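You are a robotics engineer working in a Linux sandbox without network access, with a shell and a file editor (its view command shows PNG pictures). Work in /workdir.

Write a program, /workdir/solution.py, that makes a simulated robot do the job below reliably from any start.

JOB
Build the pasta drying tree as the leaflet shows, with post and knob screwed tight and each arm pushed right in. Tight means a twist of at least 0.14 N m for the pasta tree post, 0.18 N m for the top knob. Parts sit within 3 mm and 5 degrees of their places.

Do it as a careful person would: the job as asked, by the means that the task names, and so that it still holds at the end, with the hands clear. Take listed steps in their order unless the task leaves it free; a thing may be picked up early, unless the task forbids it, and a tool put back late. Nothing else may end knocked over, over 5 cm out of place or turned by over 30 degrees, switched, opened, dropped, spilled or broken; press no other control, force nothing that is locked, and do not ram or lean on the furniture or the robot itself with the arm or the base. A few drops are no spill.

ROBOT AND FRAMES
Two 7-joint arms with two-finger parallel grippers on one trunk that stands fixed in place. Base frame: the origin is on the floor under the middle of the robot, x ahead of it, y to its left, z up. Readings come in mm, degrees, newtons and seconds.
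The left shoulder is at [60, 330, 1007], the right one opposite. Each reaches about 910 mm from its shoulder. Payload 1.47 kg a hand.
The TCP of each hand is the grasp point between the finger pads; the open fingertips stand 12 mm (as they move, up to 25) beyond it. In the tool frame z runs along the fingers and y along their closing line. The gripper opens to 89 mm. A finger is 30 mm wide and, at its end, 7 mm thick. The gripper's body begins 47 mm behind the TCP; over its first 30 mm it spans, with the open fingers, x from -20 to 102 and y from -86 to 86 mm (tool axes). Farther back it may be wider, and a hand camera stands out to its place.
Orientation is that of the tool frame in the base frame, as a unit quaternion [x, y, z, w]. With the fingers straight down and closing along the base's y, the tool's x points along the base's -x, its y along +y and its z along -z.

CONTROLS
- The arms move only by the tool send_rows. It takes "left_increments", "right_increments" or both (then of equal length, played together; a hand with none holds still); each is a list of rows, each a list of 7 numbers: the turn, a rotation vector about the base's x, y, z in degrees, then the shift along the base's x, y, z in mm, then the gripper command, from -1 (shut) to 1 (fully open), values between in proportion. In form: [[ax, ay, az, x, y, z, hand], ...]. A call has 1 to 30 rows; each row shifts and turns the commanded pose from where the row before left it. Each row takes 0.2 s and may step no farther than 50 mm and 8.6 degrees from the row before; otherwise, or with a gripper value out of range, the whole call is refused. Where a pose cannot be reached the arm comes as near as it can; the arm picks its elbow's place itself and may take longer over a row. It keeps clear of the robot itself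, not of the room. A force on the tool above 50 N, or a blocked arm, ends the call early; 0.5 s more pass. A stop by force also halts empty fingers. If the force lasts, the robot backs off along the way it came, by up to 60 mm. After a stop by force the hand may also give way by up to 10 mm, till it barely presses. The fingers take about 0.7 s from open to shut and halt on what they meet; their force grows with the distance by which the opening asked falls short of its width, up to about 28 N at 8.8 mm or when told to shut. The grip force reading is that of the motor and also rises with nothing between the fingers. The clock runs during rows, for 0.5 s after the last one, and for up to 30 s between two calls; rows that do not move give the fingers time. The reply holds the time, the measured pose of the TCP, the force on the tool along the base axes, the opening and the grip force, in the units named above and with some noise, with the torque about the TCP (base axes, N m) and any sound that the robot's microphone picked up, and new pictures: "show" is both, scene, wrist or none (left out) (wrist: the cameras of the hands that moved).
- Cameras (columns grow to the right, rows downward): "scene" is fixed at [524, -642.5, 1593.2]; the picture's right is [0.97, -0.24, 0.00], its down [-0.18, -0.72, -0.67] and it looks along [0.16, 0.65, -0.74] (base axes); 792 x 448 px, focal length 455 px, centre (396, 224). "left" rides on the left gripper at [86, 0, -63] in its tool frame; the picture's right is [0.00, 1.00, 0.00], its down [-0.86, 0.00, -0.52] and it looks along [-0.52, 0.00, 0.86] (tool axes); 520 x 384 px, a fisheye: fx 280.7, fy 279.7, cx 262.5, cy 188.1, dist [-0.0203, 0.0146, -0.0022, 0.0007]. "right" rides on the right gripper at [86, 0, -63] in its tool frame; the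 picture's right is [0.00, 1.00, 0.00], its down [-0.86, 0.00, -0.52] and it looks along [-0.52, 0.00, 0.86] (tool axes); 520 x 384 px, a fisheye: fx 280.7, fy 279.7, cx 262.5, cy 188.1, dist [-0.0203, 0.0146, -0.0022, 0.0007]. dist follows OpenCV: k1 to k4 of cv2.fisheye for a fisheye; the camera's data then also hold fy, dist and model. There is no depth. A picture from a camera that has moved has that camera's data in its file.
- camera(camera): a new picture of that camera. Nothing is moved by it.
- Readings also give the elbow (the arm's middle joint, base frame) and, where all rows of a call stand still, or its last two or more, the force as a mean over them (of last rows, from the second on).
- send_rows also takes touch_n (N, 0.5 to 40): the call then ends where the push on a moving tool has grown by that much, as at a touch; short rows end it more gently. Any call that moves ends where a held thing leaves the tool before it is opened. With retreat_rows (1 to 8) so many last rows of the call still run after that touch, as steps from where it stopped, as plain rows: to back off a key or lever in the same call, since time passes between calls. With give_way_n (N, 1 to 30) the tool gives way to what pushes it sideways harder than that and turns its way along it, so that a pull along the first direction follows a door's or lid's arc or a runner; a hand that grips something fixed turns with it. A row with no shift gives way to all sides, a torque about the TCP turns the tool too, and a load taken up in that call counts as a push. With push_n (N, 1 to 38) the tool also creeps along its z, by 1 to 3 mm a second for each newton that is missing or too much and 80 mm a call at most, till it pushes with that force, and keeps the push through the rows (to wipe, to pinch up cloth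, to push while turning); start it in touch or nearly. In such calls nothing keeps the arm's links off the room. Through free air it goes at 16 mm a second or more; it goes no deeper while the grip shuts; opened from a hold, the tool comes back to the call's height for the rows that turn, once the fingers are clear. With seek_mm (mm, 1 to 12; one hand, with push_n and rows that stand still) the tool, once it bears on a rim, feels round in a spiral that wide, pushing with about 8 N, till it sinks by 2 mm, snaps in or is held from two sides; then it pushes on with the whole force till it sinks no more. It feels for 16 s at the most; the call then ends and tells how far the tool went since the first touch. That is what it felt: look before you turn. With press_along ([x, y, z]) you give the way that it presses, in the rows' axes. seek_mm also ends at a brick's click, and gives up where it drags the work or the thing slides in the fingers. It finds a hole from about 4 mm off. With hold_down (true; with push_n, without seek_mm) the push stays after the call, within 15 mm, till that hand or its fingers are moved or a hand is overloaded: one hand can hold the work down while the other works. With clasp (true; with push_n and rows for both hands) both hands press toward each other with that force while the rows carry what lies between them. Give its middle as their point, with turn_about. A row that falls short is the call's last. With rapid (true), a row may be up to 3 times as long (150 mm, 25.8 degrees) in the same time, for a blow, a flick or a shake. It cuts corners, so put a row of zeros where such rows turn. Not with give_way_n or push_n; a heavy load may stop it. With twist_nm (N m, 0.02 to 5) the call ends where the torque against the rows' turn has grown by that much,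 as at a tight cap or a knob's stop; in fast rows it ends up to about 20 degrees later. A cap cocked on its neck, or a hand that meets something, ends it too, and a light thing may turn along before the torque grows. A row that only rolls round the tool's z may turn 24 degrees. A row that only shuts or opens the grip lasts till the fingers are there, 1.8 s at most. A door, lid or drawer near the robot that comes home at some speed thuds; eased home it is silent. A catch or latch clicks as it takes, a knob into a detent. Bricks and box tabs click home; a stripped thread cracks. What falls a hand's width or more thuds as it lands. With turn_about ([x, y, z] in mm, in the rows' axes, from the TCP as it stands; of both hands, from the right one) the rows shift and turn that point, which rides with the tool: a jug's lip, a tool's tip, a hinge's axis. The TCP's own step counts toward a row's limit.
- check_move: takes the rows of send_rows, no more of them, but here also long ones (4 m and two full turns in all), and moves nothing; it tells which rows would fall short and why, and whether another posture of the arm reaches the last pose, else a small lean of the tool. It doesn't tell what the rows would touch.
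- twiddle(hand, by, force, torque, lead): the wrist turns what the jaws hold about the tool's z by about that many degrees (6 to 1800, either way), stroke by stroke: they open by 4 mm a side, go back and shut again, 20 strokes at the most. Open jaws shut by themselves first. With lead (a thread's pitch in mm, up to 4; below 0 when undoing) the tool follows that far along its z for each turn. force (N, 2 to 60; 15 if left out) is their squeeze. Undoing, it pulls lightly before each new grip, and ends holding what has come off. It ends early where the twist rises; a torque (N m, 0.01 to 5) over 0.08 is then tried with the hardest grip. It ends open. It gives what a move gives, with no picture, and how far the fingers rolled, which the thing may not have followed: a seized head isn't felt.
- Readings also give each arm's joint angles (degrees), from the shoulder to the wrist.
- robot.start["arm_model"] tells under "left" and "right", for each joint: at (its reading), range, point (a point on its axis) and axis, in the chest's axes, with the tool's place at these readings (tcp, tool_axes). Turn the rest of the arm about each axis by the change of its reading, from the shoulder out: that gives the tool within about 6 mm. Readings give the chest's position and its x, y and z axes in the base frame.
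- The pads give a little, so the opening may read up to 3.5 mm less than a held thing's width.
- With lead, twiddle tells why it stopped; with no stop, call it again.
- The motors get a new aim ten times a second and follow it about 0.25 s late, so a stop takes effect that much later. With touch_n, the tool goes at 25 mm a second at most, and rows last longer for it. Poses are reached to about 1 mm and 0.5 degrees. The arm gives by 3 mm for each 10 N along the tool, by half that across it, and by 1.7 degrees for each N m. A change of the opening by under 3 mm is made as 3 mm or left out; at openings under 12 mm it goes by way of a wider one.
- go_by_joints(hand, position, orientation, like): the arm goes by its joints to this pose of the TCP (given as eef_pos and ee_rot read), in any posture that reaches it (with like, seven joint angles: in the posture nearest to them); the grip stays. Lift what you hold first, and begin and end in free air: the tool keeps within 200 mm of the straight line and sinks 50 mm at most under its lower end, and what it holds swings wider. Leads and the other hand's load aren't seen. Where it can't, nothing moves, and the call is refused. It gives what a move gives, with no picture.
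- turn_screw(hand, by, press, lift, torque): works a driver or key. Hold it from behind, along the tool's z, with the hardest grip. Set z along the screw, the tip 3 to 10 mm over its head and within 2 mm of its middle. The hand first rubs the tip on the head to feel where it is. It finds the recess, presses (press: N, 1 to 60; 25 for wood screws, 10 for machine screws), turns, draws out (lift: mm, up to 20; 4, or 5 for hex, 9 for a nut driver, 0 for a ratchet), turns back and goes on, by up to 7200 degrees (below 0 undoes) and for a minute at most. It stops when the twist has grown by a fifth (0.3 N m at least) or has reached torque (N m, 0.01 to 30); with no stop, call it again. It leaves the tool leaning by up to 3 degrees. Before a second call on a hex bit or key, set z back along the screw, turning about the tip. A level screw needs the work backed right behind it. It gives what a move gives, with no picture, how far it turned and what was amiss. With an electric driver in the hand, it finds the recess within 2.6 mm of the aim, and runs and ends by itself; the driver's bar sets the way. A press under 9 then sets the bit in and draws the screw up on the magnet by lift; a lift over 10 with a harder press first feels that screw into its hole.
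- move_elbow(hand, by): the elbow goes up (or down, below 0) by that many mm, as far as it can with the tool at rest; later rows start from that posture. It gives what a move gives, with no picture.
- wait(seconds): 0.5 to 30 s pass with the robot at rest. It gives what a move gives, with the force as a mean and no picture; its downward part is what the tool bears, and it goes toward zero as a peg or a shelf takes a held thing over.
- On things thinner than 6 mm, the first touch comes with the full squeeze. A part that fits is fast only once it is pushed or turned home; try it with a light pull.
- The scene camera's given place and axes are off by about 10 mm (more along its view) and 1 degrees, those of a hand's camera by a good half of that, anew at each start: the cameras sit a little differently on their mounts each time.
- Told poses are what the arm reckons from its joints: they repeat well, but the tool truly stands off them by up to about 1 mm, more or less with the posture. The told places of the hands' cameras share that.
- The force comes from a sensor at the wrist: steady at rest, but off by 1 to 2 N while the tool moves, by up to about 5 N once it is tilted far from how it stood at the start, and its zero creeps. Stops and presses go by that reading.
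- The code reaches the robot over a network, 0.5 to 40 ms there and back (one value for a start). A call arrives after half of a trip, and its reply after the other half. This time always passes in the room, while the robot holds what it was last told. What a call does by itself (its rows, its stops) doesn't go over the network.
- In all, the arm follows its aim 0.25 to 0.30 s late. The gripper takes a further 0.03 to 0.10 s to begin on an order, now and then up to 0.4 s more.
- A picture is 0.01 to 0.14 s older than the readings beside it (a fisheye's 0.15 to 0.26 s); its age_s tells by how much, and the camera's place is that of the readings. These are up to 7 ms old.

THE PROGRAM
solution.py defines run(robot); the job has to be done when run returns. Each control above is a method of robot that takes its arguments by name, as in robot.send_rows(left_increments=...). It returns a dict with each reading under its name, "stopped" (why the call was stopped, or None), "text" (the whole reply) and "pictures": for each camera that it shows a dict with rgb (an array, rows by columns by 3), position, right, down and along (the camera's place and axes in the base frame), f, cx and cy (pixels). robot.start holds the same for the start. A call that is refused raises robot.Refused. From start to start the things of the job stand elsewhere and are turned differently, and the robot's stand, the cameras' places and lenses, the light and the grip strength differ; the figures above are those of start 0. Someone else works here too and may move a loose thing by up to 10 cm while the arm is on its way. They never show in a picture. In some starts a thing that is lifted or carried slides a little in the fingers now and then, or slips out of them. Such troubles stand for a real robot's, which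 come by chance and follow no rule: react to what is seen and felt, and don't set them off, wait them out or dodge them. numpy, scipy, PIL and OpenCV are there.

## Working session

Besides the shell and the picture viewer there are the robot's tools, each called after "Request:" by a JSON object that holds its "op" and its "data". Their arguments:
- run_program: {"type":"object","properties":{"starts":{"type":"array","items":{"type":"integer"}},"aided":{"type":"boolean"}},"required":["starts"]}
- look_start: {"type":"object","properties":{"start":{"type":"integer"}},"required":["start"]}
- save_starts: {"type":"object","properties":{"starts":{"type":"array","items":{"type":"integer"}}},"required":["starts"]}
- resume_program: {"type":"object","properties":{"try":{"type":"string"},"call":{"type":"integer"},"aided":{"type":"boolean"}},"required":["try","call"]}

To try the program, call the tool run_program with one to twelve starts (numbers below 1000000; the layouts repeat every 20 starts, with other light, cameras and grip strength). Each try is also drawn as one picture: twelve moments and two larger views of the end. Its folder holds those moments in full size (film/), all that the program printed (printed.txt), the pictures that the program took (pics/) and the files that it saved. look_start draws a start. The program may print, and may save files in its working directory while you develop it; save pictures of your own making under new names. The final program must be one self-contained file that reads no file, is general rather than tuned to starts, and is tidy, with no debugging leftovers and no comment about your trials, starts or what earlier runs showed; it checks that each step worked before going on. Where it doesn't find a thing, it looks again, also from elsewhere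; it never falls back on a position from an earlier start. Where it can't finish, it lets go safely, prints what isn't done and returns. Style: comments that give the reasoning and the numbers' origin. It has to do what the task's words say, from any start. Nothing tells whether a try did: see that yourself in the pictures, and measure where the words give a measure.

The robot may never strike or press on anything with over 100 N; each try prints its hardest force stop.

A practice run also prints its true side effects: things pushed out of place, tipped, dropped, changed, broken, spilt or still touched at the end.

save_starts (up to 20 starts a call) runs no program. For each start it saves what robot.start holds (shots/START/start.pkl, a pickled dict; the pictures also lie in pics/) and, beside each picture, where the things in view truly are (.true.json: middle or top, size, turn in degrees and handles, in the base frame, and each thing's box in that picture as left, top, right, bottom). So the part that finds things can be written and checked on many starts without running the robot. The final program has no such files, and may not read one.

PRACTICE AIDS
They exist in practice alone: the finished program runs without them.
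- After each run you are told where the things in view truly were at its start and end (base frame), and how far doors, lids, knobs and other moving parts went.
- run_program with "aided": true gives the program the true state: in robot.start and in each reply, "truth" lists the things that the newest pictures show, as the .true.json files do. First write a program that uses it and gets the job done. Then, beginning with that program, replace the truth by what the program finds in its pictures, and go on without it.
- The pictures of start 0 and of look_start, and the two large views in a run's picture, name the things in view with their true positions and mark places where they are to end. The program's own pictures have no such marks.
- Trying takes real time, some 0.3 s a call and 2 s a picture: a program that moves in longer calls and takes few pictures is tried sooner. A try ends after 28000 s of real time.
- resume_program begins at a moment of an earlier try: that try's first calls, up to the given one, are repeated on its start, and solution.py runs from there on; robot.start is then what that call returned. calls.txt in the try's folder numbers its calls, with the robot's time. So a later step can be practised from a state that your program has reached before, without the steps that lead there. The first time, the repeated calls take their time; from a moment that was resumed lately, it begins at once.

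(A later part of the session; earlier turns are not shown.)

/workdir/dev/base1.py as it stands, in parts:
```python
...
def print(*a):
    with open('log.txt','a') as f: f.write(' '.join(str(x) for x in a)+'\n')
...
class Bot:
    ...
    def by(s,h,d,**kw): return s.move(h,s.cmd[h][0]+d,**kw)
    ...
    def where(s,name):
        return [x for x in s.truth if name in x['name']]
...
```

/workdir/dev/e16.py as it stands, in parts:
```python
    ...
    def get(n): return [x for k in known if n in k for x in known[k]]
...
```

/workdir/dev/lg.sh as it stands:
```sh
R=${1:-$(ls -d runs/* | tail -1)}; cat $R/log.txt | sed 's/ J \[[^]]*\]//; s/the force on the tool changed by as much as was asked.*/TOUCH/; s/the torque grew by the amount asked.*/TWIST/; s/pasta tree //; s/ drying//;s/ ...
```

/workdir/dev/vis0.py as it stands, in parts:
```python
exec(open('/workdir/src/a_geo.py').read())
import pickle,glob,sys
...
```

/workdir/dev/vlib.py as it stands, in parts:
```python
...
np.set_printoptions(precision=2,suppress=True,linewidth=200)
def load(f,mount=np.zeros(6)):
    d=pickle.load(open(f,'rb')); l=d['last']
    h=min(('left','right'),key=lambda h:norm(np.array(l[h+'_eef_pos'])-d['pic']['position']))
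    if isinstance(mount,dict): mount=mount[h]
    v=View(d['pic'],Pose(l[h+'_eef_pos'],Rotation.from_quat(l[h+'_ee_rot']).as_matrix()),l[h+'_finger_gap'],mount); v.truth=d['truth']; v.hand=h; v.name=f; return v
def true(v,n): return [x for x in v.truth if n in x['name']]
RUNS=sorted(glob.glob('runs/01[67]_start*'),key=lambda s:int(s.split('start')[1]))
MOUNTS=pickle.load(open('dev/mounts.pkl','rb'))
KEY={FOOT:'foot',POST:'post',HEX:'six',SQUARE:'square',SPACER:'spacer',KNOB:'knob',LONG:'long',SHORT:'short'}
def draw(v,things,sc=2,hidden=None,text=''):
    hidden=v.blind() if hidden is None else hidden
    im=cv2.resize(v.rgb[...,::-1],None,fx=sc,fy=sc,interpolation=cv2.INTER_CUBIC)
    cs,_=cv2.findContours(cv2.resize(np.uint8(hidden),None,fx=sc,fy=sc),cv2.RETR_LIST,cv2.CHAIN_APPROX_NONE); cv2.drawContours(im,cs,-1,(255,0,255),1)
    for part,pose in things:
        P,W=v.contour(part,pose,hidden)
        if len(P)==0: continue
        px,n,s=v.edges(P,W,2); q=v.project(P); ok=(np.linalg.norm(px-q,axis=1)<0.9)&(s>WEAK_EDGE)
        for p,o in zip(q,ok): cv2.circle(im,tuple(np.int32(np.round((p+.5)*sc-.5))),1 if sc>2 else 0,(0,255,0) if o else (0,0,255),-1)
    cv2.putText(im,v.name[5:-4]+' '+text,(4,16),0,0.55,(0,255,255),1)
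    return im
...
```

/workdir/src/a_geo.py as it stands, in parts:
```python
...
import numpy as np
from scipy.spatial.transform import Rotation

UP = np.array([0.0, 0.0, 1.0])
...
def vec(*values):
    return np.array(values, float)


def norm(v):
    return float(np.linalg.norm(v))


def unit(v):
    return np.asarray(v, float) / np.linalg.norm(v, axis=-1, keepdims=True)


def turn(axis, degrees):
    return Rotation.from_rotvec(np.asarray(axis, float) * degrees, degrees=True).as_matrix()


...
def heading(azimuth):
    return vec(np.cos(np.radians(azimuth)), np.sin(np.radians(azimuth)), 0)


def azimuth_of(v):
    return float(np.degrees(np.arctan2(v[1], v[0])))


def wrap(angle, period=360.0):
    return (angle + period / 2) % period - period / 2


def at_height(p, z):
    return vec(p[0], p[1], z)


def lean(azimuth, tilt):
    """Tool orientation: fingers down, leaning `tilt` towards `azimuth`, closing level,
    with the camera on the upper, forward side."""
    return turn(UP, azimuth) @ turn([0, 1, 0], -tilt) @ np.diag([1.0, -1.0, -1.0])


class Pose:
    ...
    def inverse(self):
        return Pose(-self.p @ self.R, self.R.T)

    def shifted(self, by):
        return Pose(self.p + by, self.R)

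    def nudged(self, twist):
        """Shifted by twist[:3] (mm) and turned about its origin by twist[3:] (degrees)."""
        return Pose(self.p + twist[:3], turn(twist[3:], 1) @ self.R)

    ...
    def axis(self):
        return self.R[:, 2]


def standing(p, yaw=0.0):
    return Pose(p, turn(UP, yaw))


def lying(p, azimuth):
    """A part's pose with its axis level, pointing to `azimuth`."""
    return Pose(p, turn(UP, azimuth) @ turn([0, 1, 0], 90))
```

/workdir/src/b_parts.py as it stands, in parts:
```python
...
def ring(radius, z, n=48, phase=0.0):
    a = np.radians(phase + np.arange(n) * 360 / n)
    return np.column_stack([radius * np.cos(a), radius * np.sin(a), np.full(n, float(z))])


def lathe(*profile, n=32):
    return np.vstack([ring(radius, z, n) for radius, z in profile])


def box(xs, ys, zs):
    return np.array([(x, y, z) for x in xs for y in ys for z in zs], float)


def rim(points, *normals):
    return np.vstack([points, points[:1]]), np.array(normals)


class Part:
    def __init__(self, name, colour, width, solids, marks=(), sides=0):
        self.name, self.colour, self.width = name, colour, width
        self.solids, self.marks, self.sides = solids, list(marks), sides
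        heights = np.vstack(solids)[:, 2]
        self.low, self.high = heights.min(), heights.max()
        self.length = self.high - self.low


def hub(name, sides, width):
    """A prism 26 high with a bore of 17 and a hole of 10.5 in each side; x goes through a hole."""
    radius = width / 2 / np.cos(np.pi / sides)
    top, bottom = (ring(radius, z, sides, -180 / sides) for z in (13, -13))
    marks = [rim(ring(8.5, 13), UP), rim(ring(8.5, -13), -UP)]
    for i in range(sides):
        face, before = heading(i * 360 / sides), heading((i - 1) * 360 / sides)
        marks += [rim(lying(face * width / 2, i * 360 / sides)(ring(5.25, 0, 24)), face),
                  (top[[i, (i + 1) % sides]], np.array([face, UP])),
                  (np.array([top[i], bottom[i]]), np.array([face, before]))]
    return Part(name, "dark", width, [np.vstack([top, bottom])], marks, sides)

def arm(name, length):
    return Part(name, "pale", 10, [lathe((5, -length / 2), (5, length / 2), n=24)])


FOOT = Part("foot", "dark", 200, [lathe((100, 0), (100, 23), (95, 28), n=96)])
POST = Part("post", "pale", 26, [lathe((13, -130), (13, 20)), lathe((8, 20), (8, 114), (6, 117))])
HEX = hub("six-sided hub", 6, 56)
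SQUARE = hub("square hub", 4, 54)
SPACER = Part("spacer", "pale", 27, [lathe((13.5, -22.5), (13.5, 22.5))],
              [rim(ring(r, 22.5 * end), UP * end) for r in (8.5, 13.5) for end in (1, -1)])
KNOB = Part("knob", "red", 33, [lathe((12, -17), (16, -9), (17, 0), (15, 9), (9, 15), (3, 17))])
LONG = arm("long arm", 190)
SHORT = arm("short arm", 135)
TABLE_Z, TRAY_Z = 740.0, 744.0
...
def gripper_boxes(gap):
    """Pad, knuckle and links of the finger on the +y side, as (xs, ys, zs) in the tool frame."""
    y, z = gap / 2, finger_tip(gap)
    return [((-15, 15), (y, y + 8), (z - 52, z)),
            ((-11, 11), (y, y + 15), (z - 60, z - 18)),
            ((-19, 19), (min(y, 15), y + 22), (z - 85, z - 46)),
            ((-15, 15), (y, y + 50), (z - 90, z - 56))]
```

View /workdir/v/knob.png

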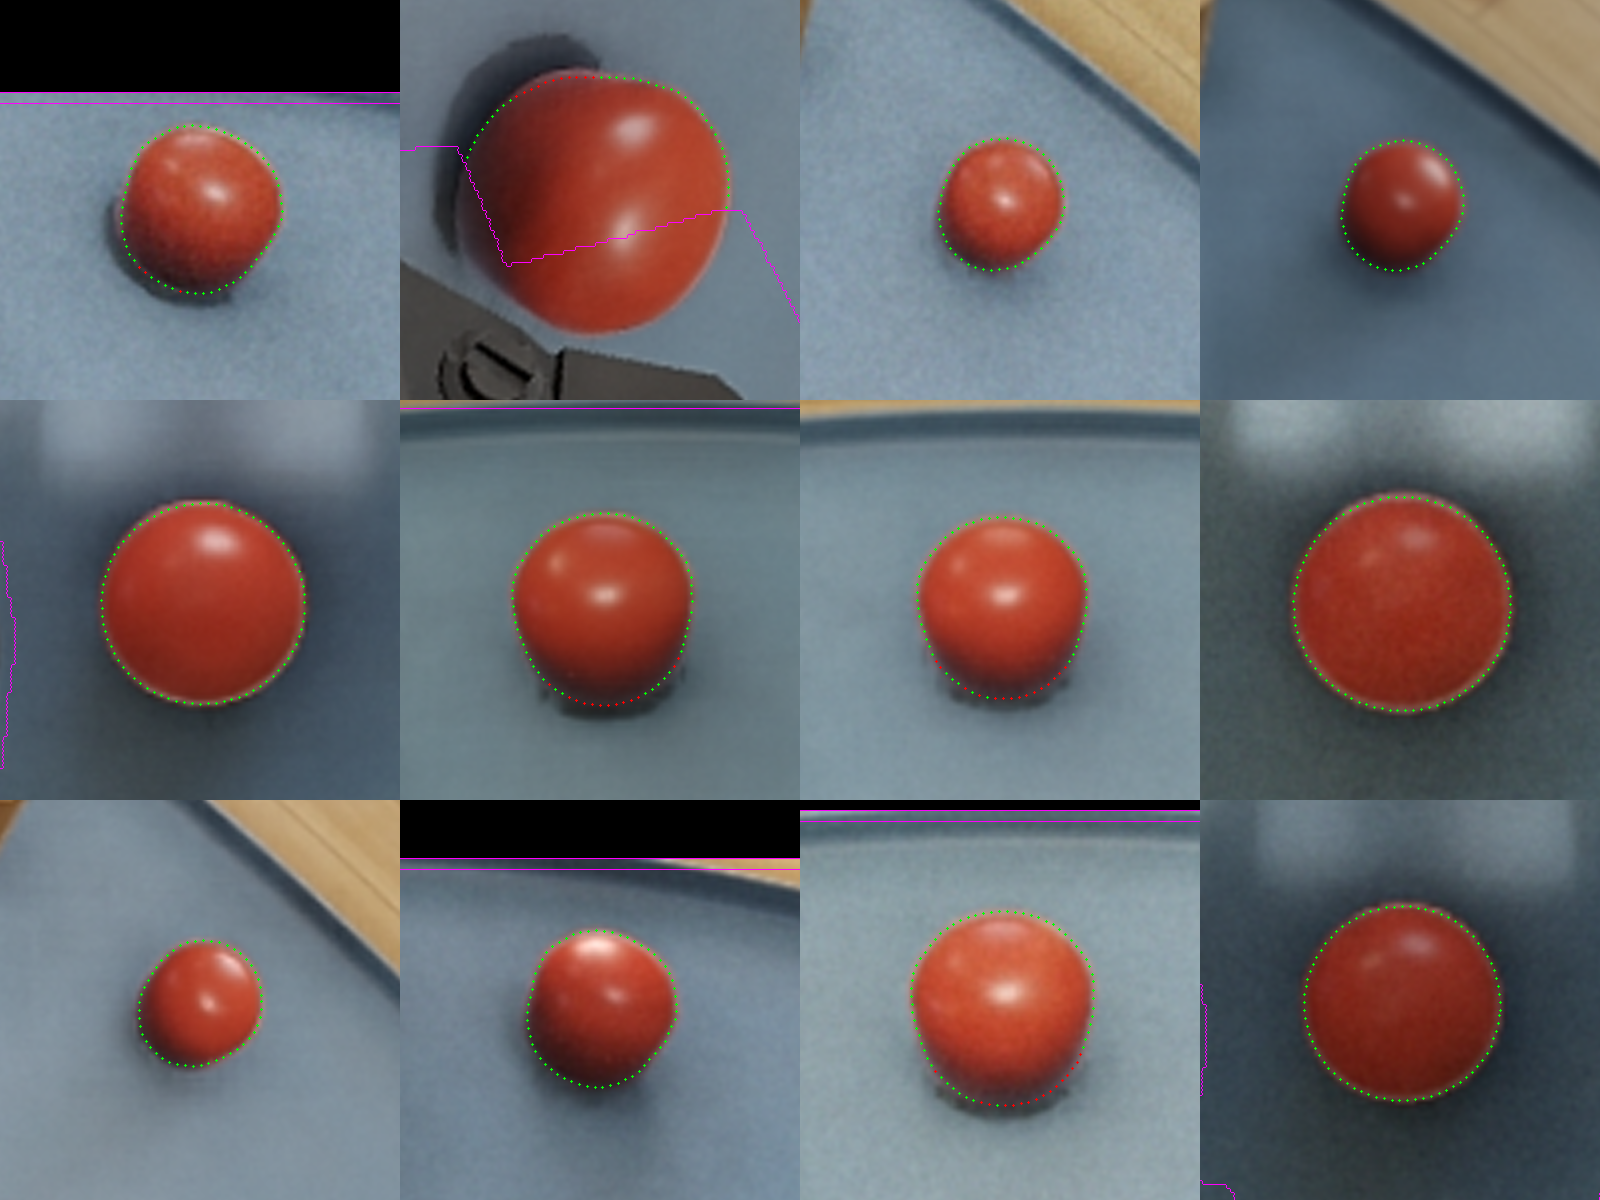

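```bash
cd /workdir; cat > dev/r2.py <<'E'
exec(open('dev/vlib.py').read())
import json
sys.path.insert(0,'dev'); from kin import Kin
S={'left':vec(60,330,1007),'right':vec(60,-330,1007)}
def stretch(h,P):
    q=P.inverse()(S[h])+vec(0,0,247); return np.hypot(np.hypot(q[0],q[1])-76,q[2])
st=pickle.load(open('shots/0/start.pkl','rb'))
K=Kin(st,'right'); print(max(norm(K.fk([0,0,0,j,0,0,0])[2][5]-S['right']) for j in range(0,60)))
for s in range(20):
    T=json.load(open(f'shots/{s}/pics/000_scene.true.json')); T=T if isinstance(T,list) else T['things']
    g=lambda n:[vec(*x['centre']) for x in T if n in x['name']]
    F=g('foot')[0]; out=[s,F[:2],'dL',min(p[1] for p in g('long'))-F[1],'dS',F[1]-max(p[1] for p in g('short')),'dH',F[1]-max(p[1] for p in g('six')+g('square')+g('spacer'))]
    def rng(h,r,z,t):
        a=[az for az in range(-120,121,2) if stretch(h,Pose(at_height(F,z)-r*heading(az),lean(az,t)))<630]; return (a[0],a[-1]) if a else None
    out+=['long',rng('left',105,944,45),'short',rng('right',78,1015,45),'hub',rng('right',0,1080,40),'knob L',rng('left',0,1050,30),'R',rng('right',0,1050,30),'spacer',int(stretch('right',Pose(g('spacer')[0]+vec(0,0,12),lean(10,40))))]
    print(*out)
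E
python dev/r2.py; grep -h "stroke" runs/009_start0/log.txt | cut -c1-220 | awk 'NR%4==0' | head -30
```

```text
648.7296078123951
0 [699.  87.] dL 264.0 dS 297.0 dH 199.0 long (-100, 58) short (-28, 94) hub (-8, 74) knob L (-92, 50) R (6, 60) spacer 553
1 [724.  62.] dL 237.0 dS 338.0 dH 241.0 long (-96, 52) short (-28, 90) hub (-8, 68) knob L (-78, 34) R (10, 50) spacer 585
2 [689.  38.] dL 268.0 dS 299.0 dH 203.0 long (-102, 52) short (-38, 98) hub (-26, 86) knob L (-92, 42) R (-20, 80) spacer 538
3 [691.  39.] dL 271.0 dS 305.0 dH 200.0 long (-102, 52) short (-38, 98) hub (-24, 86) knob L (-90, 40) R (-18, 78) spacer 534
4 [705.  92.] dL 275.0 dS 316.0 dH 218.0 long (-98, 58) short (-26, 92) hub (-4, 72) knob L (-88, 48) R (14, 54) spacer 545
5 [648.  33.] dL 254.0 dS 304.0 dH 207.0 long (-110, 58) short (-44, 108) hub (-38, 100) knob L (-108, 54) R (-36, 98) spacer 528
6 [733. -90.] dL 304.0 dS 271.0 dH 175.0 long (-92, 28) short (-52, 90) hub (-42, 80) knob L None R (-38, 76) spacer 580
7 [681. -13.] dL 263.0 dS 313.0 dH 216.0 long (-104, 46) short (-48, 102) hub (-40, 94) knob L (-88, 30) R (-38, 92) spacer 520
8 [641. 103.] dL 262.0 dS 325.0 dH 222.0 long (-112, 68) short (-32, 106) hub (-20, 94) knob L (-116, 74) R (-16, 88) spacer 542
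9 [716.  64.] dL 224.0 dS 328.0 dH 227.0 long (-96, 52) short (-30, 92) hub (-10, 72) knob L (-82, 38) R (6, 56) spacer 574
10 [667.  53.] dL 252.0 dS 309.0 dH 212.0 long (-106, 58) short (-38, 102) hub (-28, 92) knob L (-102, 52) R (-22, 88) spacer 540
11 [666.  52.] dL 258.0 dS 312.0 dH 216.0 long (-108, 58) short (-38, 102) hub (-28, 92) knob L (-102, 52) R (-24, 88) spacer 539
12 [711. -57.] dL 262.0 dS 309.0 dH 212.0 long (-96, 36) short (-50, 96) hub (-42, 86) knob L (-62, 2) R (-38, 84) spacer 564
13 [719.  98.] dL 259.0 dS 298.0 dH 200.0 long (-96, 58) short (-24, 90) hub (4, 62) knob L (-84, 44) R None spacer 599
14 [679.  59.] dL 254.0 dS 320.0 dH 224.0 long (-104, 58) short (-36, 100) hub (-22, 88) knob L (-98, 50) R (-16, 80) spacer 538
15 [723.  46.] dL 247.0 dS 322.0 dH 221.0 long (-96, 50) short (-32, 90) hub (-12, 72) knob L (-76, 30) R (2, 58) spacer 525
16 [720.  64.] dL 235.0 dS 325.0 dH 229.0 long (-96, 52) short (-28, 90) hub (-8, 70) knob L (-80, 36) R (8, 54) spacer 538
17 [725. 115.] dL 224.0 dS 338.0 dH 236.0 long (-94, 58) short (-18, 86) hub (16, 52) knob L (-82, 46) R None spacer 548
18 [702.  62.] dL 251.0 dS 323.0 dH 227.0 long (-100, 54) short (-32, 94) hub (-16, 78) knob L (-88, 42) R (-4, 68) spacer 587
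19 [724. 106.] dL 247.0 dS 331.0 dH 234.0 long (-94, 58) short (-20, 88) hub (10, 56) knob L (-82, 44) R None spacer 598
stroke r at [ 694.5   75.7 1048.8] e [-1.5 -0.6 -0.2] a [ 0.6 -0.5 -2.5] F [0.2, 0.3, 0.2] T [-0.06, 0.04, -0.01] gap 45.5 0.0 J [17, 46, 21, 47, 6, 65, -46] t 487.5
stroke r at [ 695.3   74.8 1048.7] e [-0.7 -1.5 -0.3] a [ 0.6 -0.7 -2.3] F [0.3, 0.2, 0.0] T [-0.05, 0.05, 0.0] gap 45.5 0.0 J [16, 46, 22, 47, 5, 64, -46] t 501.6
stroke r at [ 694.7   75.5 1049.5] e [-1.3 -0.8  1.5] a [ 0.9 -0.9 -2.4] F [0.3, -0.1, 0.7] T [-0.05, 0.06, -0.01] gap 45.5 0.1 J [16, 46, 22, 48, 5, 64, -46] t 518.8
stroke r at [ 695.3   74.7 1048.3] e [-0.7 -1.6  0.3] a [ 0.9 -0.8 -2.4] F [0.1, 0.1, 0.2] T [-0.05, 0.02, -0.01] gap 45.5 0.0 J [15, 46, 23, 48, 5, 64, -46] t 533.0
stroke r at [ 695.1   75.5 1046.6] e [-0.9 -0.8 -0.4] a [ 0.8 -0.7 -2.4] F [0.0, 0.4, -0.2] T [-0.03, 0.01, -0.01] gap 45.9 0.0 J [15, 46, 23, 48, 4, 64, -46] t 548.2
stroke r at [ 695.1   76.1 1047.4] e [-0.9 -0.2  0.4] a [ 0.8 -0.9 -2.3] F [0.2, 0.3, 0.4] T [-0.05, 0.04, -0.01] gap 45.5 0.0 J [15, 46, 23, 48, 4, 64, -46] t 561.9
```

```bash
cd /workdir; for r in 005 006 008 009; do echo == $r; bash dev/lg.sh runs/${r}_start0 | grep "stroke\|swing" | grep -v "gap 4[0-9]\|gap 3[6-9]\|gap 2[7-9].* 0\.[0-9] t" | cut -c1-200 | awk 'NR<4 || NR%3==0 || /TWIST/' | tail -14; done; sed -n 1,60p dev/e8.py
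```

```text
== 005
== 006
swing r at [ 699.    87.9 1000.1] e [ 0.  -0.1  0.1] a [-0.1  0.  -0.2] F [-0.2, 0, 0.4] T [-0.04, 0, -0.02] gap 30.0 0.0 t 51.3
swing r at [699.3  87.5 999.9] e [ 0.3 -0.5  0.1] a [-0.   0.2  0. ] F [-0.4, -0.4, 0.2] T [0.01, 0.02, -0.02] gap 15.5 28.5 t 54.8
swing r at [699.6  87.7 999.5] e [ 0.6 -0.3 -0. ] a [ 0.1  0.1 -0.2] F [-0.5, -0.9, 0.2] T [0.05, 0.05, 0] gap 15.5 28.0 t 62.2
swing r at [699.4  87.8 999.3] e [ 0.4 -0.2  0.5] a [ 0.   0.1 -0.1] F [-0.2, 0.6, 0.1] T [0.02, 0.03, -0.02] gap 15.5 27.2 t 85.3
swing r at [ 699.4   87.9 1000.4] e [ 0.4 -0.1  2.3] a [ 0.   0.  -0.1] F [-0.3, 0, 0.1] T [-0.01, 0.06, -0.02] gap 15.5 28.1 t 107.4
swing r at [699.1  87.9 999.8] e [ 0.1 -0.1  2.4] a [ 0.2 -0.  -0.4] F [1.1, 0.4, 1.6] T [0.15, 0.08, -0.01] gap 15.5 28.2 t 129.1
swing r at [ 699.1   87.8 1000.4] e [ 0.1 -0.2  3.8] a [-0.2  0.1 -0.1] F [0.6, 1.4, 1.1] T [0, 0.08, -0.02] gap 15.5 27.8 t 151.2
swing r at [ 699.2   87.4 1000.9] e [ 0.2 -0.6  5. ] a [-0.   0.  -0.2] F [1, -0.5, 1.8] T [0.03, 0.05, 0.01] gap 15.5 27.2 t 173.2
swing r at [699.4  87.7 999. ] e [ 0.4 -0.3  3.8] a [-0.3  0.1 -0.2] F [-0.2, -0.2, -2.1] T [-0.09, 0.14, -0.05] gap 15.5 27.9 t 195.7
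swing r at [699.2  87.3 999.6] e [ 0.2 -0.7  4.6] a [-0.  -0.1 20.9] F [-0.6, -0.4, 1.2] T [0.02, 0.03, -0.01] gap 15.5 27.2 t 203.6 stopped in row 7 (right hand): TWIST
swing r at [699.3  87.5 999.6] e [0.2 0.2 0. ] a [0.  0.  0.5] F [0.7, -1.1, 0.6] T [0, 0.08, 0.2] gap 15.5 27.7 t 207.3
swing r at [699.4  87.1 999.5] e [ 0.4 -0.2 -0.1] a [0.1 0.1 0.3] F [1.7, -1.9, -0.9] T [0.1, 0.11, 0.1] gap 15.5 28.1 t 213.6
== 008
swing r at [ 699.7   86.5 1058.5] e [ 0.8 -0.5  1. ] a [0.2 0.1 0.3] F [0.3, -0.1, 0.4] T [0.04, 0.1, -0.02] gap 33.3 27.9 t 326.3
swing r at [ 699.2   86.9 1058.6] e [ 0.3 -0.1  1.4] a [0.3 0.2 0.2] F [1.3, 2.3, 0.6] T [-0.07, 0.15, -0.03] gap 32.3 27.5 t 334.9
swing r at [ 699.7   86.6 1058.7] e [ 0.8 -0.4  1.8] a [ 0.4 -0.   0.2] F [1.4, 2.8, 0.3] T [0.15, 0.11, 0] gap 33.7 27.3 t 343.6
swing r at [ 700.2   86.2 1059.2] e [ 1.3 -0.8  3.2] a [ 0.2 -0.1  0.3] F [2.8, -0.9, 1.8] T [0.04, 0.1, 0.03] gap 32.3 27.8 t 366.8
swing r at [ 700.3   84.1 1059.2] e [ 1.4 -2.9  4.1] a [-0.1 -0.1  0.3] F [2.7, -2.3, 1.3] T [0.04, 0.06, -0.01] gap 33.7 27.4 t 391.7
swing r at [ 700.9   83.7 1059.9] e [ 2.  -3.3  5.7] a [-0.4 -0.1  0.2] F [3, -2.4, 1.4] T [-0.11, 0.03, 0.01] gap 32.7 27.8 t 415.7
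swing r at [ 702.    82.2 1059.7] e [ 3.1 -4.8  6.4] a [-0.6 -0.2 27.1] F [2, -1.6, -0.5] T [-0.18, -0.09, -0.02] gap 32.0 27.7 t 441.5 stopped in row 9 (right hand): TWIST
swing r at [ 702.4   80.3 1059.5] e [ 0.9 -1.6 -0.2] a [ 0.1  0.2 -0.3] F [2.6, -2, -0.3] T [-0.08, 0.06, 0.03] gap 32.0 28.2 t 444.8
swing r at [ 701.8   80.  1059.7] e [ 0.9 -1.7  0. ] a [ 0.   0.  -0.1] F [2.3, -2.1, 0.4] T [-0.13, 0.01, 0.02] gap 32.0 28.1 t 447.0
== 009
stroke r at [ 694.5   76.4 1050.1] e [-1.5  0.1  1.1] a [-0.6 -1.1 -2.6] F [5.5, 3, 1.2] T [0.14, 0.01, 0.02] gap 33.3 28.8 t 475.8 right hand out of reach, approached as far as the arm can: row 12 (r
stroke r at [ 693.8   76.3 1050.1] e [-2.2  0.   1.1] a [-0.6 -1.  -2.4] F [5.7, 4, 0.9] T [-0.01, 0.07, 0] gap 33.7 28.4 t 483.2
stroke r at [ 694.9   76.  1048.7] e [-1.1 -0.3 -0.3] a [-0.5 -0.8 -2.3] F [1.3, 2.7, 0] T [-0.03, 0.07, 0] gap 33.3 27.8 t 491.5
stroke r at [ 694.8   75.9 1047.5] e [-1.2 -0.4 -0.5] a [-0.5 -0.9 -2. ] F [3.9, 3.7, 0.3] T [-0.03, 0.12, 0] gap 33.7 27.1 t 515.3
stroke r at [ 695.2   76.  1047.2] e [-0.8 -0.3  0.2] a [-0.4 -0.9 -2.2] F [3.4, 2.9, 0.8] T [0.02, 0.1, 0.01] gap 32.7 28.5 t 537.8
stroke r at [ 695.2   76.  1046.1] e [-0.8 -0.3 -0.9] a [-0.6 -0.8 -2.4] F [2.7, 2.1, 0] T [-0.01, 0.09, 0] gap 34.0 27.2 t 558.8
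stroke r at [ 695.6   75.4 1045.8] e [-0.4 -0.9 -0.2] a [ 0.  -1.1 64.6] F [-1, -0.2, 1.2] T [0.02, 0.11, -0.12] gap 32.3 27.4 t 564.4 stopped in row 5 (right hand): TWIST
swing r at [ 695.6   75.4 1045.8] e [ 0.1 -0.   0. ] a [0.  0.  0.7] F [-1.5, -0.1, 2.6] T [-0.01, 0.12, 0.24] gap 32.3 27.3 t 567.0
swing r at [ 695.5   75.4 1045.6] e [ 0.1 -0.1 -0.2] a [0.  0.1 0.6] F [-1.5, 0.7, 2.3] T [-0.04, 0.08, 0.17] gap 32.3 27.5 t 569.2
swing r at [ 695.5   75.4 1045.5] e [ 0.1 -0.1 -0.3] a [0.1 0.2 0.8] F [-2.1, 0.7, 1.3] T [-0.06, 0.05, 0.16] gap 32.3 28.3 t 571.4
def run(robot):
    b=Bot(robot); L,Rt='left','right'; b.grip[Rt]=G(60); b.grip[L]=G(60)
    c=V(696,76.3,0)
    b.move(L,[620,260,900],lean(-50,35),grip=-1)
    p=c+rot(UP,130)@V(70,0,0)
    b.move(L,p+V(0,0,820)); b.move(L,p+V(0,0,800),step=5)
    for i in range(8): b.by(L,V(0,0,-3)); b.still(L,2,tag='  rest')
    b.move(Rt,c+V(0,0,1100),lean(31+45,30),grip=G(46))
    z=1035+14
    for i in range(16):
        b.move(Rt,c+V(0,0,z),lean(31+45,30)) if i%4==0 else None
        r=b.stroke(Rt,c,-90,-1,twist_nm=0.15)
        if r['stopped']:
            b.still(Rt,3); b.snap(Rt,'a2'); b.tell('knob','hub','post','foot'); break
        b.stroke(Rt,c,90,G(46)); z-=0.25
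        if i%4==0: b.snap(Rt,'a3'); b.tell('knob','hub')
    for i in range(8):
        b.swing(Rt,c,-2); b.snap(Rt,'a2'); b.tell('knob','hub','post','foot')
    b.hand(Rt,G(60)); b.by(Rt,V(0,0,50)); b.snap(Rt,'t0'); b.tell('knob','hub','post','foot'); b.snap('scene','s0'); b.still(Rt)cat: runs/005_start0/log.txt: No such file or directory
```

```bash
cd /workdir; python - <<'E'
import re
p='src/a_geo.py'; s=open(p).read()
s=s.replace("from scipy.spatial.transform","from scipy.spatial import ConvexHull\nfrom scipy.spatial.transform")
open(p,'w').write(s)
p='src/b_parts.py'; s=open(p).read()
s=s.replace("""        heights = np.vstack(solids)[:, 2]
""","""        self.faces = [np.unique(ConvexHull(s).equations.round(4), axis=0) for s in solids]
        heights = np.vstack(solids)[:, 2]
""")
s=s.replace("""        self.length = self.high - self.low
""","""        self.length = self.high - self.low

    def hides(self, eye, points, grown):
        \"\"\"Which points lie in or behind the part, grown by that much (all in its own frame).\"\"\"
        hidden = np.zeros(len(points), bool)
        for faces in self.faces:
            start = faces[:, :3] @ eye + faces[:, 3] - grown
            end = points @ faces[:, :3].T + faces[:, 3] - grown
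            share = start / (start - end + 1e-12)
            enters = np.where(start > 0, np.where(end < 0, share, 2), 0).max(1)
            leaves = np.where((start < 0) & (end > 0), share, 1).min(1)
            hidden |= enters < leaves
        return hidden
""")
s=s.replace("""POST = Part("post", "pale", 26, [lathe((13, -130), (13, 20)), lathe((8, 20), (8, 114), (6, 117))])""",
"""POST = Part("post", "pale", 26,
            [lathe((13.1, -130), (13.1, 20)), lathe((8.05, 20), (8.05, 112), (5.7, 115))])""")
s=s.replace("""[lathe((13.5, -22.5), (13.5, 22.5))],
              [rim(ring(r, 22.5 * end), UP * end) for r in (8.5, 13.5) for end in (1, -1)])""","""[lathe((14.1, -22.3), (14.1, 22.3))],
              [rim(ring(r, 22.3 * end), UP * end) for r in (8.4, 14.1) for end in (1, -1)])""")
s=s.replace("""[lathe((12, -17), (16, -9), (17, 0), (15, 9), (9, 15), (3, 17))])""","""[lathe((14.3, -17), (15.9, -12), (16.8, -6), (17.3, 0), (17, 6),
                                      (14.5, 11), (9.4, 14.5), (4, 17))])""")
s=s.replace("lathe((5, -length / 2), (5, length / 2), n=24)","lathe((5.05, -length / 2), (5.05, length / 2), n=24)")
s=s.replace("""            ((-19, 19), (min(y, 15), y + 22), (z - 85, z - 46)),
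            ((-15, 15), (y, y + 50), (z - 90, z - 56))]""","""            ((-19, 19), (0.7 * y, y + 22), (z - 85, z - 48)),
            ((-12, 12), (y, y + 45), (z - 90, z - 60))]""")
open(p,'w').write(s)
E
cat > src/c_view.py <<'E'

# ---------------------------------------------------------------- pictures

class View:
    """One picture of a hand camera, with the tool's pose and the fingers' gap at the time."""

    def __init__(self, picture, tool, gap, mount, tint):
        axes = np.column_stack([picture[key] for key in ("right", "down", "along")])
        self.told = Pose(picture["position"], Rotation.from_matrix(axes).as_matrix())
        self.focal = vec(picture["f"], picture["fy"])
        self.centre = vec(picture["cx"], picture["cy"])
        self.dist = np.array(picture["dist"])
        self.picture, self.rgb, self.tool, self.gap = picture, picture["rgb"], tool, gap
        self.remount(mount)

        r, g, b = cv2.split(cv2.GaussianBlur(self.rgb.astype(np.float32), (0, 0), 0.7))
        # Colour counts more than brightness in an edge, so shadows' borders are weak.
        self.tones = cv2.merge([r - b, r - g, 0.2 * (r + g + b)])
        # Log ratios don't change with the light's strength. Warmth: trays -0.2, fingers 0.1,
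        # woods over 0.4. Redness over that of the table (`tint`): dark wood 0.24, knob over 0.5.
        red, yellow = np.log((r + 8) / (g + 8)), np.log((g + 8) / (b + 8))
        self.warm = np.clip((red + yellow - 0.15) / 0.2, 0, 1)
        self.redness = red - 0.65 * yellow
        dark = np.clip((self.redness - tint - 0.08) / 0.1, 0, 1)
        bright = np.clip((self.redness - tint - 0.36) / 0.14, 0, 1)
        self.colours = {"pale": self.warm * (1 - dark), "dark": self.warm * (dark - bright),
                        "red": bright}

        # What the fingers, the lens's rim and the palm (at the bottom) hide. Before the mount
        # is known the fingers may stand 25 pixels off.
        mask = self.cover([tool(box(*b) * [1, side, 1]) for b in gripper_boxes(gap)
                           for side in (1, -1)], 3 if mount.any() else 25)
        rows, columns = np.indices(mask.shape)
        mask[np.hypot(columns - self.centre[0], rows - self.centre[1]) > 285] = 1
        mask[:3] = mask[-22:] = mask[:, :3] = mask[:, -3:] = 1
        self.blind = np.float32(mask)

    def remount(self, mount):
        """`mount` corrects the camera's told place: shift (mm) and turn (degrees), own axes."""
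        self.eye = self.told * Pose(mount[:3], turn(mount[3:], 1))

    def project(self, points):
        q = (points - self.eye.p) @ self.eye.R
        r = np.hypot(q[..., 0], q[..., 1]) + 1e-9
        angle = np.arctan2(r, q[..., 2])
        scale = angle * (1 + np.polyval([*self.dist[::-1], 0], angle ** 2)) / r
        return q[..., :2] * scale[..., None] * self.focal + self.centre

    @staticmethod
    def sample(image, pixels, outside=0.0):
        grid = np.float32(pixels).reshape(-1, pixels.shape[-2], 2)
        values = cv2.remap(image, grid, None, cv2.INTER_LINEAR, borderValue=outside)
        return values.reshape(pixels.shape[:-1] + image.shape[2:])

    def sees(self, points, others=()):
        """Which points are in the picture and behind neither the hand nor `others`."""
        seen = self.sample(self.blind, self.project(points), 1.0) < 0.1
        for part, pose in others:
            back = pose.inverse()
            seen &= ~part.hides(back(self.eye.p), back(points), 1.0)
        return seen

    def spread(self, line, step):
        """Points about `step` pixels apart along a polyline, with its direction there."""
        lengths = np.linalg.norm(np.diff(self.project(line), axis=0), axis=1) + 1e-9
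        ends = np.cumsum(lengths)
        at = np.arange(min(step, ends[-1]) / 2, ends[-1], step)
        i = np.searchsorted(ends, at)
        side = line[i + 1] - line[i]
        return line[i + 1] - side * ((ends[i] - at) / lengths[i])[:, None], unit(side)

    def silhouette(self, corners, step):
        """The outline of a convex solid: the hull of its corners as seen from the camera."""
        rays = unit(corners - self.eye.p)
        ahead = unit(rays.mean(0))
        across = unit(np.cross(self.eye.R[:, 1], ahead))
        flat = rays @ np.column_stack([across, np.cross(ahead, across)])
        flat *= 1000 / np.maximum(rays @ ahead, 0.02)[:, None]
        hull = cv2.convexHull(np.float32(flat), returnPoints=False)[:, 0]
        return self.spread(corners[np.append(hull, hull[0])], step)

    def cover(self, solids, margin=0):
        """The mask of the pixels that these solids fill."""
        mask = np.zeros(self.rgb.shape[:2], np.uint8)
        for corners in solids:
            outline = self.project(self.silhouette(corners, 3)[0])
            cv2.fillPoly(mask, [np.int32(np.round(outline))], 1)
        return cv2.dilate(mask, np.ones((2 * margin + 1,) * 2, np.uint8))

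    def contour(self, part, pose, others=(), step=2.0):
        """Points of the part's outline and marks that can be seen, with their directions."""
        pieces = [self.silhouette(pose(solid), step) for solid in part.solids]
        for line, normals in part.marks:
            line = pose(line)
            if np.all(normals @ pose.R.T @ unit(self.eye.p - line.mean(0)) > 0.25):
                pieces.append(self.spread(line, step))
        points, ways = (np.vstack(arrays) for arrays in zip(*pieces))
        seen = self.sees(points, others)
        if len(part.solids) > 1:
            back = pose.inverse()
            seen &= ~part.hides(back(self.eye.p), back(points), -0.3)
        return points[seen], ways[seen]

    def edges(self, points, ways, reach):
        """The strongest edge near each point, across its line: pixel, normal and strength."""
        pixels = self.project(points)
        normals = unit(self.project(points + 0.1 * ways) - pixels + 1e-12)[:, ::-1] * [1, -1]
        steps = np.arange(-reach - 1.5, reach + 1.6, 0.5)
        profile = self.sample(self.tones, pixels[:, None] + steps[:, None] * normals[:, None])
        slope = np.linalg.norm(profile[:, 3:] - profile[:, :-3], axis=2)
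        steps = steps[:-3] + 0.75
        peaks = slope[:, 1:-1] * (slope[:, 1:-1] >= slope[:, :-2]) * (slope[:, 1:-1] > slope[:, 2:])
        k = np.argmax(peaks / (1 + (steps[1:-1] / reach) ** 2), axis=1)
        n = np.arange(len(points))
        a, b, c = slope[n, k], slope[n, k + 1], slope[n, k + 2]
        offset = steps[k + 1] + 0.25 * np.clip((a - c) / np.minimum(a - 2 * b + c, -1e-6), -1, 1)
        return pixels + offset[:, None] * normals, normals, peaks[n, k]


# ---------------------------------------------------------------- fitting shapes to edges

def shifts(size, *ways):
    return [np.r_[size * np.asarray(way, float), 0, 0, 0] for way in ways]


def turns(size, *axes):
    return [np.r_[0, 0, 0, size * np.asarray(axis, float)] for axis in axes]


# Twists (shift, turn) that a fit may use; their size is about what the start may be off by.
SLIDE, RISE, SPIN = shifts(5, [1, 0, 0], [0, 1, 0]), shifts(3, UP), turns(5, UP)
WEAK_EDGE = 6.0     # the grain of the picture makes slopes of up to about 5


def robust_step(residuals, count, strength, reach):
    """One linearised least-squares step that discounts weak edges and far ones."""
    r = residuals(np.zeros(count))
    J = np.column_stack([(residuals(e * 0.01) - r) / 0.01 for e in np.eye(count)])
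    x = np.zeros(count)
    for _ in range(10):
        w = np.clip(strength / 20, 0, 1) / (1 + ((r + J @ x) / (0.45 * reach)) ** 2) ** 2
        x = -np.linalg.solve(J.T @ (J * w[:, None]) + 0.5 * np.eye(count), J.T @ (w * r))
    return x


def narrowing(reach):
    return [r for r in (16, 11, 7, 5, 3) if r <= reach] + [2, 2]


def agreement(view, part, pose, others=()):
    """The share of the visible contour that has an edge. The part's two ends and two flanks
    count alike, else any long strip would pass for an arm."""
    points, ways = view.contour(part, pose, others)
    if len(points) < 20:
        return 0.0
    pixels, normals, strength = view.edges(points, ways, 2)
    at = view.project(points)
    good = (np.linalg.norm(pixels - at, axis=1) < 1.0) & (strength > WEAK_EDGE)
    if abs(pose.axis[2]) > 0.7:
        return float(good.mean())
    local = pose.inverse()(points)
    flank = np.abs(ways @ pose.axis) > 0.7
    side = np.where(flank, (points - pose.p) @ np.cross(pose.axis, view.eye.p - pose.p), local[:, 2])
    groups = [good[(flank == f) & ((side > 0) == s)] for f in (0, 1) for s in (0, 1)]
    shares = [g.mean() for g in groups if len(g) >= 3]
    return float(0.7 * np.mean(shares) + 0.3 * min(shares))


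def fit(views, part, pose, freedom, reach=7, others=()):
    """Moves the part by the `freedom` twists till its contour lies on the pictures' edges.
    Returns the pose and its agreement with the last picture."""
    freedom = np.array(freedom)
    for r in narrowing(reach):
        matches = []
        for view in views:
            points, ways = view.contour(part, pose, others)
            if len(points) < 20:
                return pose, 0.0
            matches.append((view, pose.inverse()(points), *view.edges(points, ways, r)))

        def residuals(x):
            moved = pose.nudged(x @ freedom)
            return np.concatenate([np.sum((view.project(moved(local)) - pixels) * normals, 1)
                                   for view, local, pixels, normals, _ in matches])

        strength = np.concatenate([m[-1] for m in matches])
        pose = pose.nudged(robust_step(residuals, len(freedom), strength, r) @ freedom)
    return pose, agreement(views[-1], part, pose, others)


def colour_share(view, part, pose, others=()):
    """How much of the part's place has the part's colour; 0 if little of it is in view."""
    solids = [pose(solid) for solid in part.solids]
    outline = np.vstack([view.silhouette(solid, 3)[0] for solid in solids])
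    covered = view.cover([p(s) for other, p in others for s in other.solids])
    place = (view.cover(solids) > covered) & (view.blind < 0.5)
    if view.sees(outline, others).mean() < 0.3 or not place.any():
        return 0.0
    return float(view.colours[part.colour][place].mean())


def calibrate(views, foot):
    """The camera's mount from pictures of the foot taken with open fingers. The fingers tie
    the camera to the tool, the foot seen from several sides settles how it is turned.
    Returns the mount, the foot's pose and the worst agreement of a picture."""
    first = views[0]
    # The fingers are dark and stay put: the pictures' brightest pixels show them alone.
    fingers = View(dict(first.picture, rgb=np.max([v.rgb for v in views], axis=0)),
                   first.tool, first.gap, np.zeros(6), 0)
    y = first.gap / 2
    pads = [box((-14.75, 14.75), (s * (y + 0.45), s * (y + 8.1)), (-40, 11)) for s in (1, -1)]
    sizes = vec(6, 6, 6, 0.6, 0.6, 0.6, 8, 8)
    state = np.zeros(8)

    def apply(x):
        for view in views + [fingers]:
            view.remount(x[:6])
        return vec(x[6], x[7], 0)

    for round_, reach in enumerate((16, 11, 7, 3, 7, 5, 3, 2, 2)):
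        shift = apply(state)
        matches = []
        for view in views:
            points, ways = view.contour(FOOT, foot.shifted(shift))
            keep = points[:, 2] > (TABLE_Z + 5 if reach < 5 else 0)     # the base lies in shadow
            if keep.any():
                matches.append((view, points[keep] - shift, 1,
                                *view.edges(points[keep], ways[keep], reach)))
        for pad in pads if round_ > 3 else ():
            points, ways = fingers.silhouette(fingers.tool(pad), 1.0)
            local = fingers.tool.inverse()(points)
            # Only near its tip is the pad free of the knuckle; its corners are rounded.
            keep = ((local[:, 2] > np.where(local[:, 0] > 0, 2, -25))
                    & (np.linalg.norm(local[:, None] - pad, axis=2).min(1) > 1.5))
            matches.append((fingers, points[keep], 0,
                            *fingers.edges(points[keep], ways[keep], reach)))

        def residuals(x):
            moved = apply(state + x * sizes)
            return np.concatenate([np.sum((view.project(points + k * moved) - pixels) * normals, 1)
                                   for view, points, k, pixels, normals, _ in matches])

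        state += sizes * robust_step(residuals, 8, np.concatenate([m[-1] for m in matches]), reach)
    foot = foot.shifted(apply(state))
    return state[:6], foot, min(agreement(view, FOOT, foot) for view in views)


# ---------------------------------------------------------------- finding loose parts

def resting_poses(part):
    """The ways a part may rest, each as poses at the origin, one for each yaw to try."""
    def upright(step, period):
        return [standing([0, 0, TRAY_Z - part.low], a) for a in np.arange(0, period, step)]

    def on_side(step, period, z):
        return [lying([0, 0, z], a) for a in np.arange(0, period, step)]

    if part is FOOT:
        return [[standing([0, 0, TABLE_Z])]]
    if part is POST:            # the racks hold its axis 22 above the tray, an arm's 17
        return [on_side(3, 360, TRAY_Z + 22)]
    if part in (LONG, SHORT):
        return [on_side(3, 180, TRAY_Z + 17)]
    if part.sides:
        return [upright(10, 360 / part.sides)]
    return [upright(1, 1), on_side(20, 180 if part is SPACER else 360, TRAY_Z + part.width / 2)]


def footprint_kernel(part, pose, cell):
    """Weights that give the colour within the part's footprint less that in a band round it."""
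    half = int(np.abs(pose(np.vstack(part.solids))[:, :2]).max() / cell) + 5
    fine = np.zeros((4 * (2 * half + 1),) * 2, np.uint8)
    for solid in part.solids:
        corners = np.int32(np.round((pose(solid)[:, :2] / cell + half) * 4 + 1.5))
        cv2.fillConvexPoly(fine, cv2.convexHull(corners), 1)
    away = cv2.distanceTransform(1 - fine, cv2.DIST_L2, 3) * cell / 4
    inside, band = (cv2.resize(np.float32(m), None, fx=0.25, fy=0.25, interpolation=cv2.INTER_AREA)
                    for m in (fine, (away > 2) & (away < 8)))
    return inside / inside.sum() - band / band.sum()


def guesses(view, part, poses, count, others, cell=2.0):
    """The `count` places where the picture, seen from above, best shows the part's footprint."""
    xs, ys = np.arange(440, 1000, cell), view.eye.p[1] + np.arange(-420, 420, cell)
    level = poses[0](vec(0, 0, part.high if part.colour == "dark" else 0))[2]
    pixels = view.project(np.stack([*np.meshgrid(xs, ys), np.full((len(ys), len(xs)), level)], -1))
    hidden = np.maximum(view.blind, view.cover([p(s) for o, p in others for s in o.solids]))
    plan = view.sample((view.colours[part.colour] - 0.3) * (1 - hidden), pixels)
    best, which = np.full(plan.shape, -1, np.float32), np.zeros(plan.shape, int)
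    for i, pose in enumerate(poses):
        score = cv2.filter2D(plan, -1, footprint_kernel(part, pose, cell))
        which[score > best] = i
        best = np.maximum(best, score)
    found = []
    while len(found) < count and best.max() > 0.25:
        row, column = np.unravel_index(np.argmax(best), best.shape)
        pose = poses[which[row, column]].shifted(vec(xs[column], ys[row], 0))
        found.append(pose)
        for solid in part.solids:
            corners = cv2.convexHull(np.int32((pose(solid)[:, :2] - [xs[0], ys[0]]) / cell))
            cv2.fillConvexPoly(best, corners, -1)
            cv2.polylines(best, [corners], True, -1, 5)
    return found


def between_ends(view, part, pose):
    """Slides a long part along its axis to where most of it has its colour."""
    line = pose(np.outer(np.arange(part.low - 30, part.high + 30), UP))
    colour = view.sample((view.colours[part.colour] - 0.5) * (1 - view.blind), view.project(line))
    sums = np.convolve(colour, np.ones(int(part.length)), "valid")
    offsets = np.arange(len(sums)) - 30
    return pose.shifted(pose.axis * offsets[np.argmax(sums - 0.02 * np.abs(offsets))])


def refit(view, part, pose, others=()):
    """Fits a resting part near `pose`. Returns the pose and a score, 0 if it isn't there."""
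    freedom = SLIDE + (SPIN if part.sides or pose.axis[2] < 0.9 else [])
    pose, score = fit([view], part, pose, freedom, 7, others)
    if part.length > 100 and score < 0.9:
        again = fit([view], part, between_ends(view, part, pose), freedom, 5, others)
        pose, score = max((pose, score), again, key=lambda f: f[1])
    return pose, score if score > 0.62 and colour_share(view, part, pose, others) > 0.5 else 0.0


def find(view, part, count=1, others=()):
    """Up to `count` such parts in the picture, the clearest first."""
    fits = [refit(view, part, guess, others) for poses in resting_poses(part)
            for guess in guesses(view, part, poses, count + 2, others)]
    found = []
    for pose, score in sorted(fits, key=lambda f: -f[1]):
        if score and all(norm(pose.p - other.p) > 0.8 * part.width for other in found):
            found.append(pose)
    return found[:count]


def table_tint(view):
    """The redness of the table, which is most of what is warm in an overview."""
    return float(np.median(view.redness[(view.warm > 0.9) & (view.blind < 0.5)]))

E
python - <<'E'
p='/workdir/dev/vlib.py'; s=open(p).read()
s=s.replace("def load(f,mount=np.zeros(6)):","TINT={}\ndef load(f,mount=np.zeros(6),tint=None):")
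s=s.replace("    v=View(d['pic']","""    if tint is None:
        k=f.rsplit('/',1)[0]+'/c%s0.pkl'%h[0]
        if k not in TINT: TINT[k]=table_tint(load(k,mount,0))
        tint=TINT[k]
    v=View(d['pic']""").replace("_gap'],mount)","_gap'],mount,tint)")
s=s.replace("def draw(v,things,sc=2,hidden=None,text=''):\n    hidden=v.blind() if hidden is None else hidden","def draw(v,things,sc=2,others=(),text=''):\n    hidden=v.blind")
s=s.replace("v.contour(part,pose,hidden)","v.contour(part,pose,[o for o in others if o[1] is not pose])")
open(p,'w').write(s)
E
cat > dev/t1.py <<'E'
exec(open('dev/vlib.py').read())
E={}
for d in RUNS[int(sys.argv[1])::2]:
    for h in 'lr':
        vs=[load(f'{d}/c{h}{i}.pkl') for i in (0,1,3,5)]+[load(f'{d}/f{h}.pkl')]
        f=find(vs[0],FOOT)
        m,f,sc=calibrate(vs,f[0]); print(d,h,m-MOUNTS[d][vs[0].hand],round(sc,2),round(TINT[f'{d}/c{h}0.pkl'],2))
    for f,parts in (('cl0',[(FOOT,1),(POST,1),(LONG,6)]),('cr0',[(HEX,1),(SQUARE,1),(SPACER,1),(KNOB,1),(SHORT,4)])):
        v=load(f'{d}/{f}.pkl',MOUNTS[d]); t=time.time()
        for part,n in parts:
            F=find(v,part,n); T=true(v,KEY[part])
            if len(F)!=n: print(d,f,part.name,'found',len(F),'of',len(T))
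            for p in F:
                x=min(T,key=lambda x:norm(p.p-x['centre'])); e=(p.p-x['centre'])[:2]
                s=refit(v,part,p)[1]
                yaw=p.yaw if p.axis[2]>.9 else azimuth_of(p.axis)
                ey=wrap(yaw-x['yaw'],{HEX:30,SQUARE:90}.get(part,90)) if part not in(FOOT,SPACER,KNOB) else 0
                E.setdefault(part.name,[]).append([*e,ey,s])
                if norm(e)>3 or abs(ey)>2 or (part in(SPACER,KNOB) and p.axis[2]<.9): print(d,f,part.name,e,ey,s,p.axis)
    for f,part in (('j0post',POST),('j1six',HEX),('j2spacer',SPACER),('j3square',SQUARE),('j4knob',KNOB),('j5long',LONG),('j7short',SHORT)):
        for k in('h0','l','d'):
            try: v=load(f'{d}/{f}_{k}.pkl',MOUNTS[d])
            except FileNotFoundError: continue
            x=min(true(v,KEY[part]),key=lambda x:norm(v.tool.p-x['centre'])); c=vec(*x['centre'])
            if part is SPACER: c[2]=766.3
            p0=lying(c,x['yaw']+90*(part is POST)) if part.length>100 else standing(c,x['yaw']+(30 if 0 else 0))
            p,s=refit(v,part,p0.shifted(vec(1.5,1,0))); E.setdefault(part.name+k,[]).append([*(p.p-c)[:2],colour_share(v,part,p),s])
            if s<0.7: print(v.name,s,agreement(v,part,p),colour_share(v,part,p),p.p-c)
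for k,a in sorted(E.items()): a=np.array(a); print(k,len(a),a.mean(0),a.std(0),a[:,3].min().round(2))
E
python dev/t1.py 0 > /tmp/a.txt & python dev/t1.py 1 > /tmp/b.txt; wait; cat /tmp/a.txt /tmp/b.txt
```

```text
runs/016_start1 l [-0.11 -0.21  0.11 -0.09 -0.03 -0.09] 0.67 -0.07
runs/016_start2 l [ 0.1   0.13 -0.01  0.07 -0.06  0.02] 0.69 -0.09Traceback (most recent call last):
  File "/workdir/dev/t1.py", line 7, in <module>
    m,f,sc=calibrate(vs,f[0]); print(d,h,m-MOUNTS[d][vs[0].hand],round(sc,2),round(TINT[f'{d}/c{h}0.pkl'],2))
                        ~^^^
IndexError: list index out of range
Traceback (most recent call last):
  File "/workdir/dev/t1.py", line 7, in <module>
    m,f,sc=calibrate(vs,f[0]); print(d,h,m-MOUNTS[d][vs[0].hand],round(sc,2),round(TINT[f'{d}/c{h}0.pkl'],2))
                        ~^^^
IndexError: list index out of range
```

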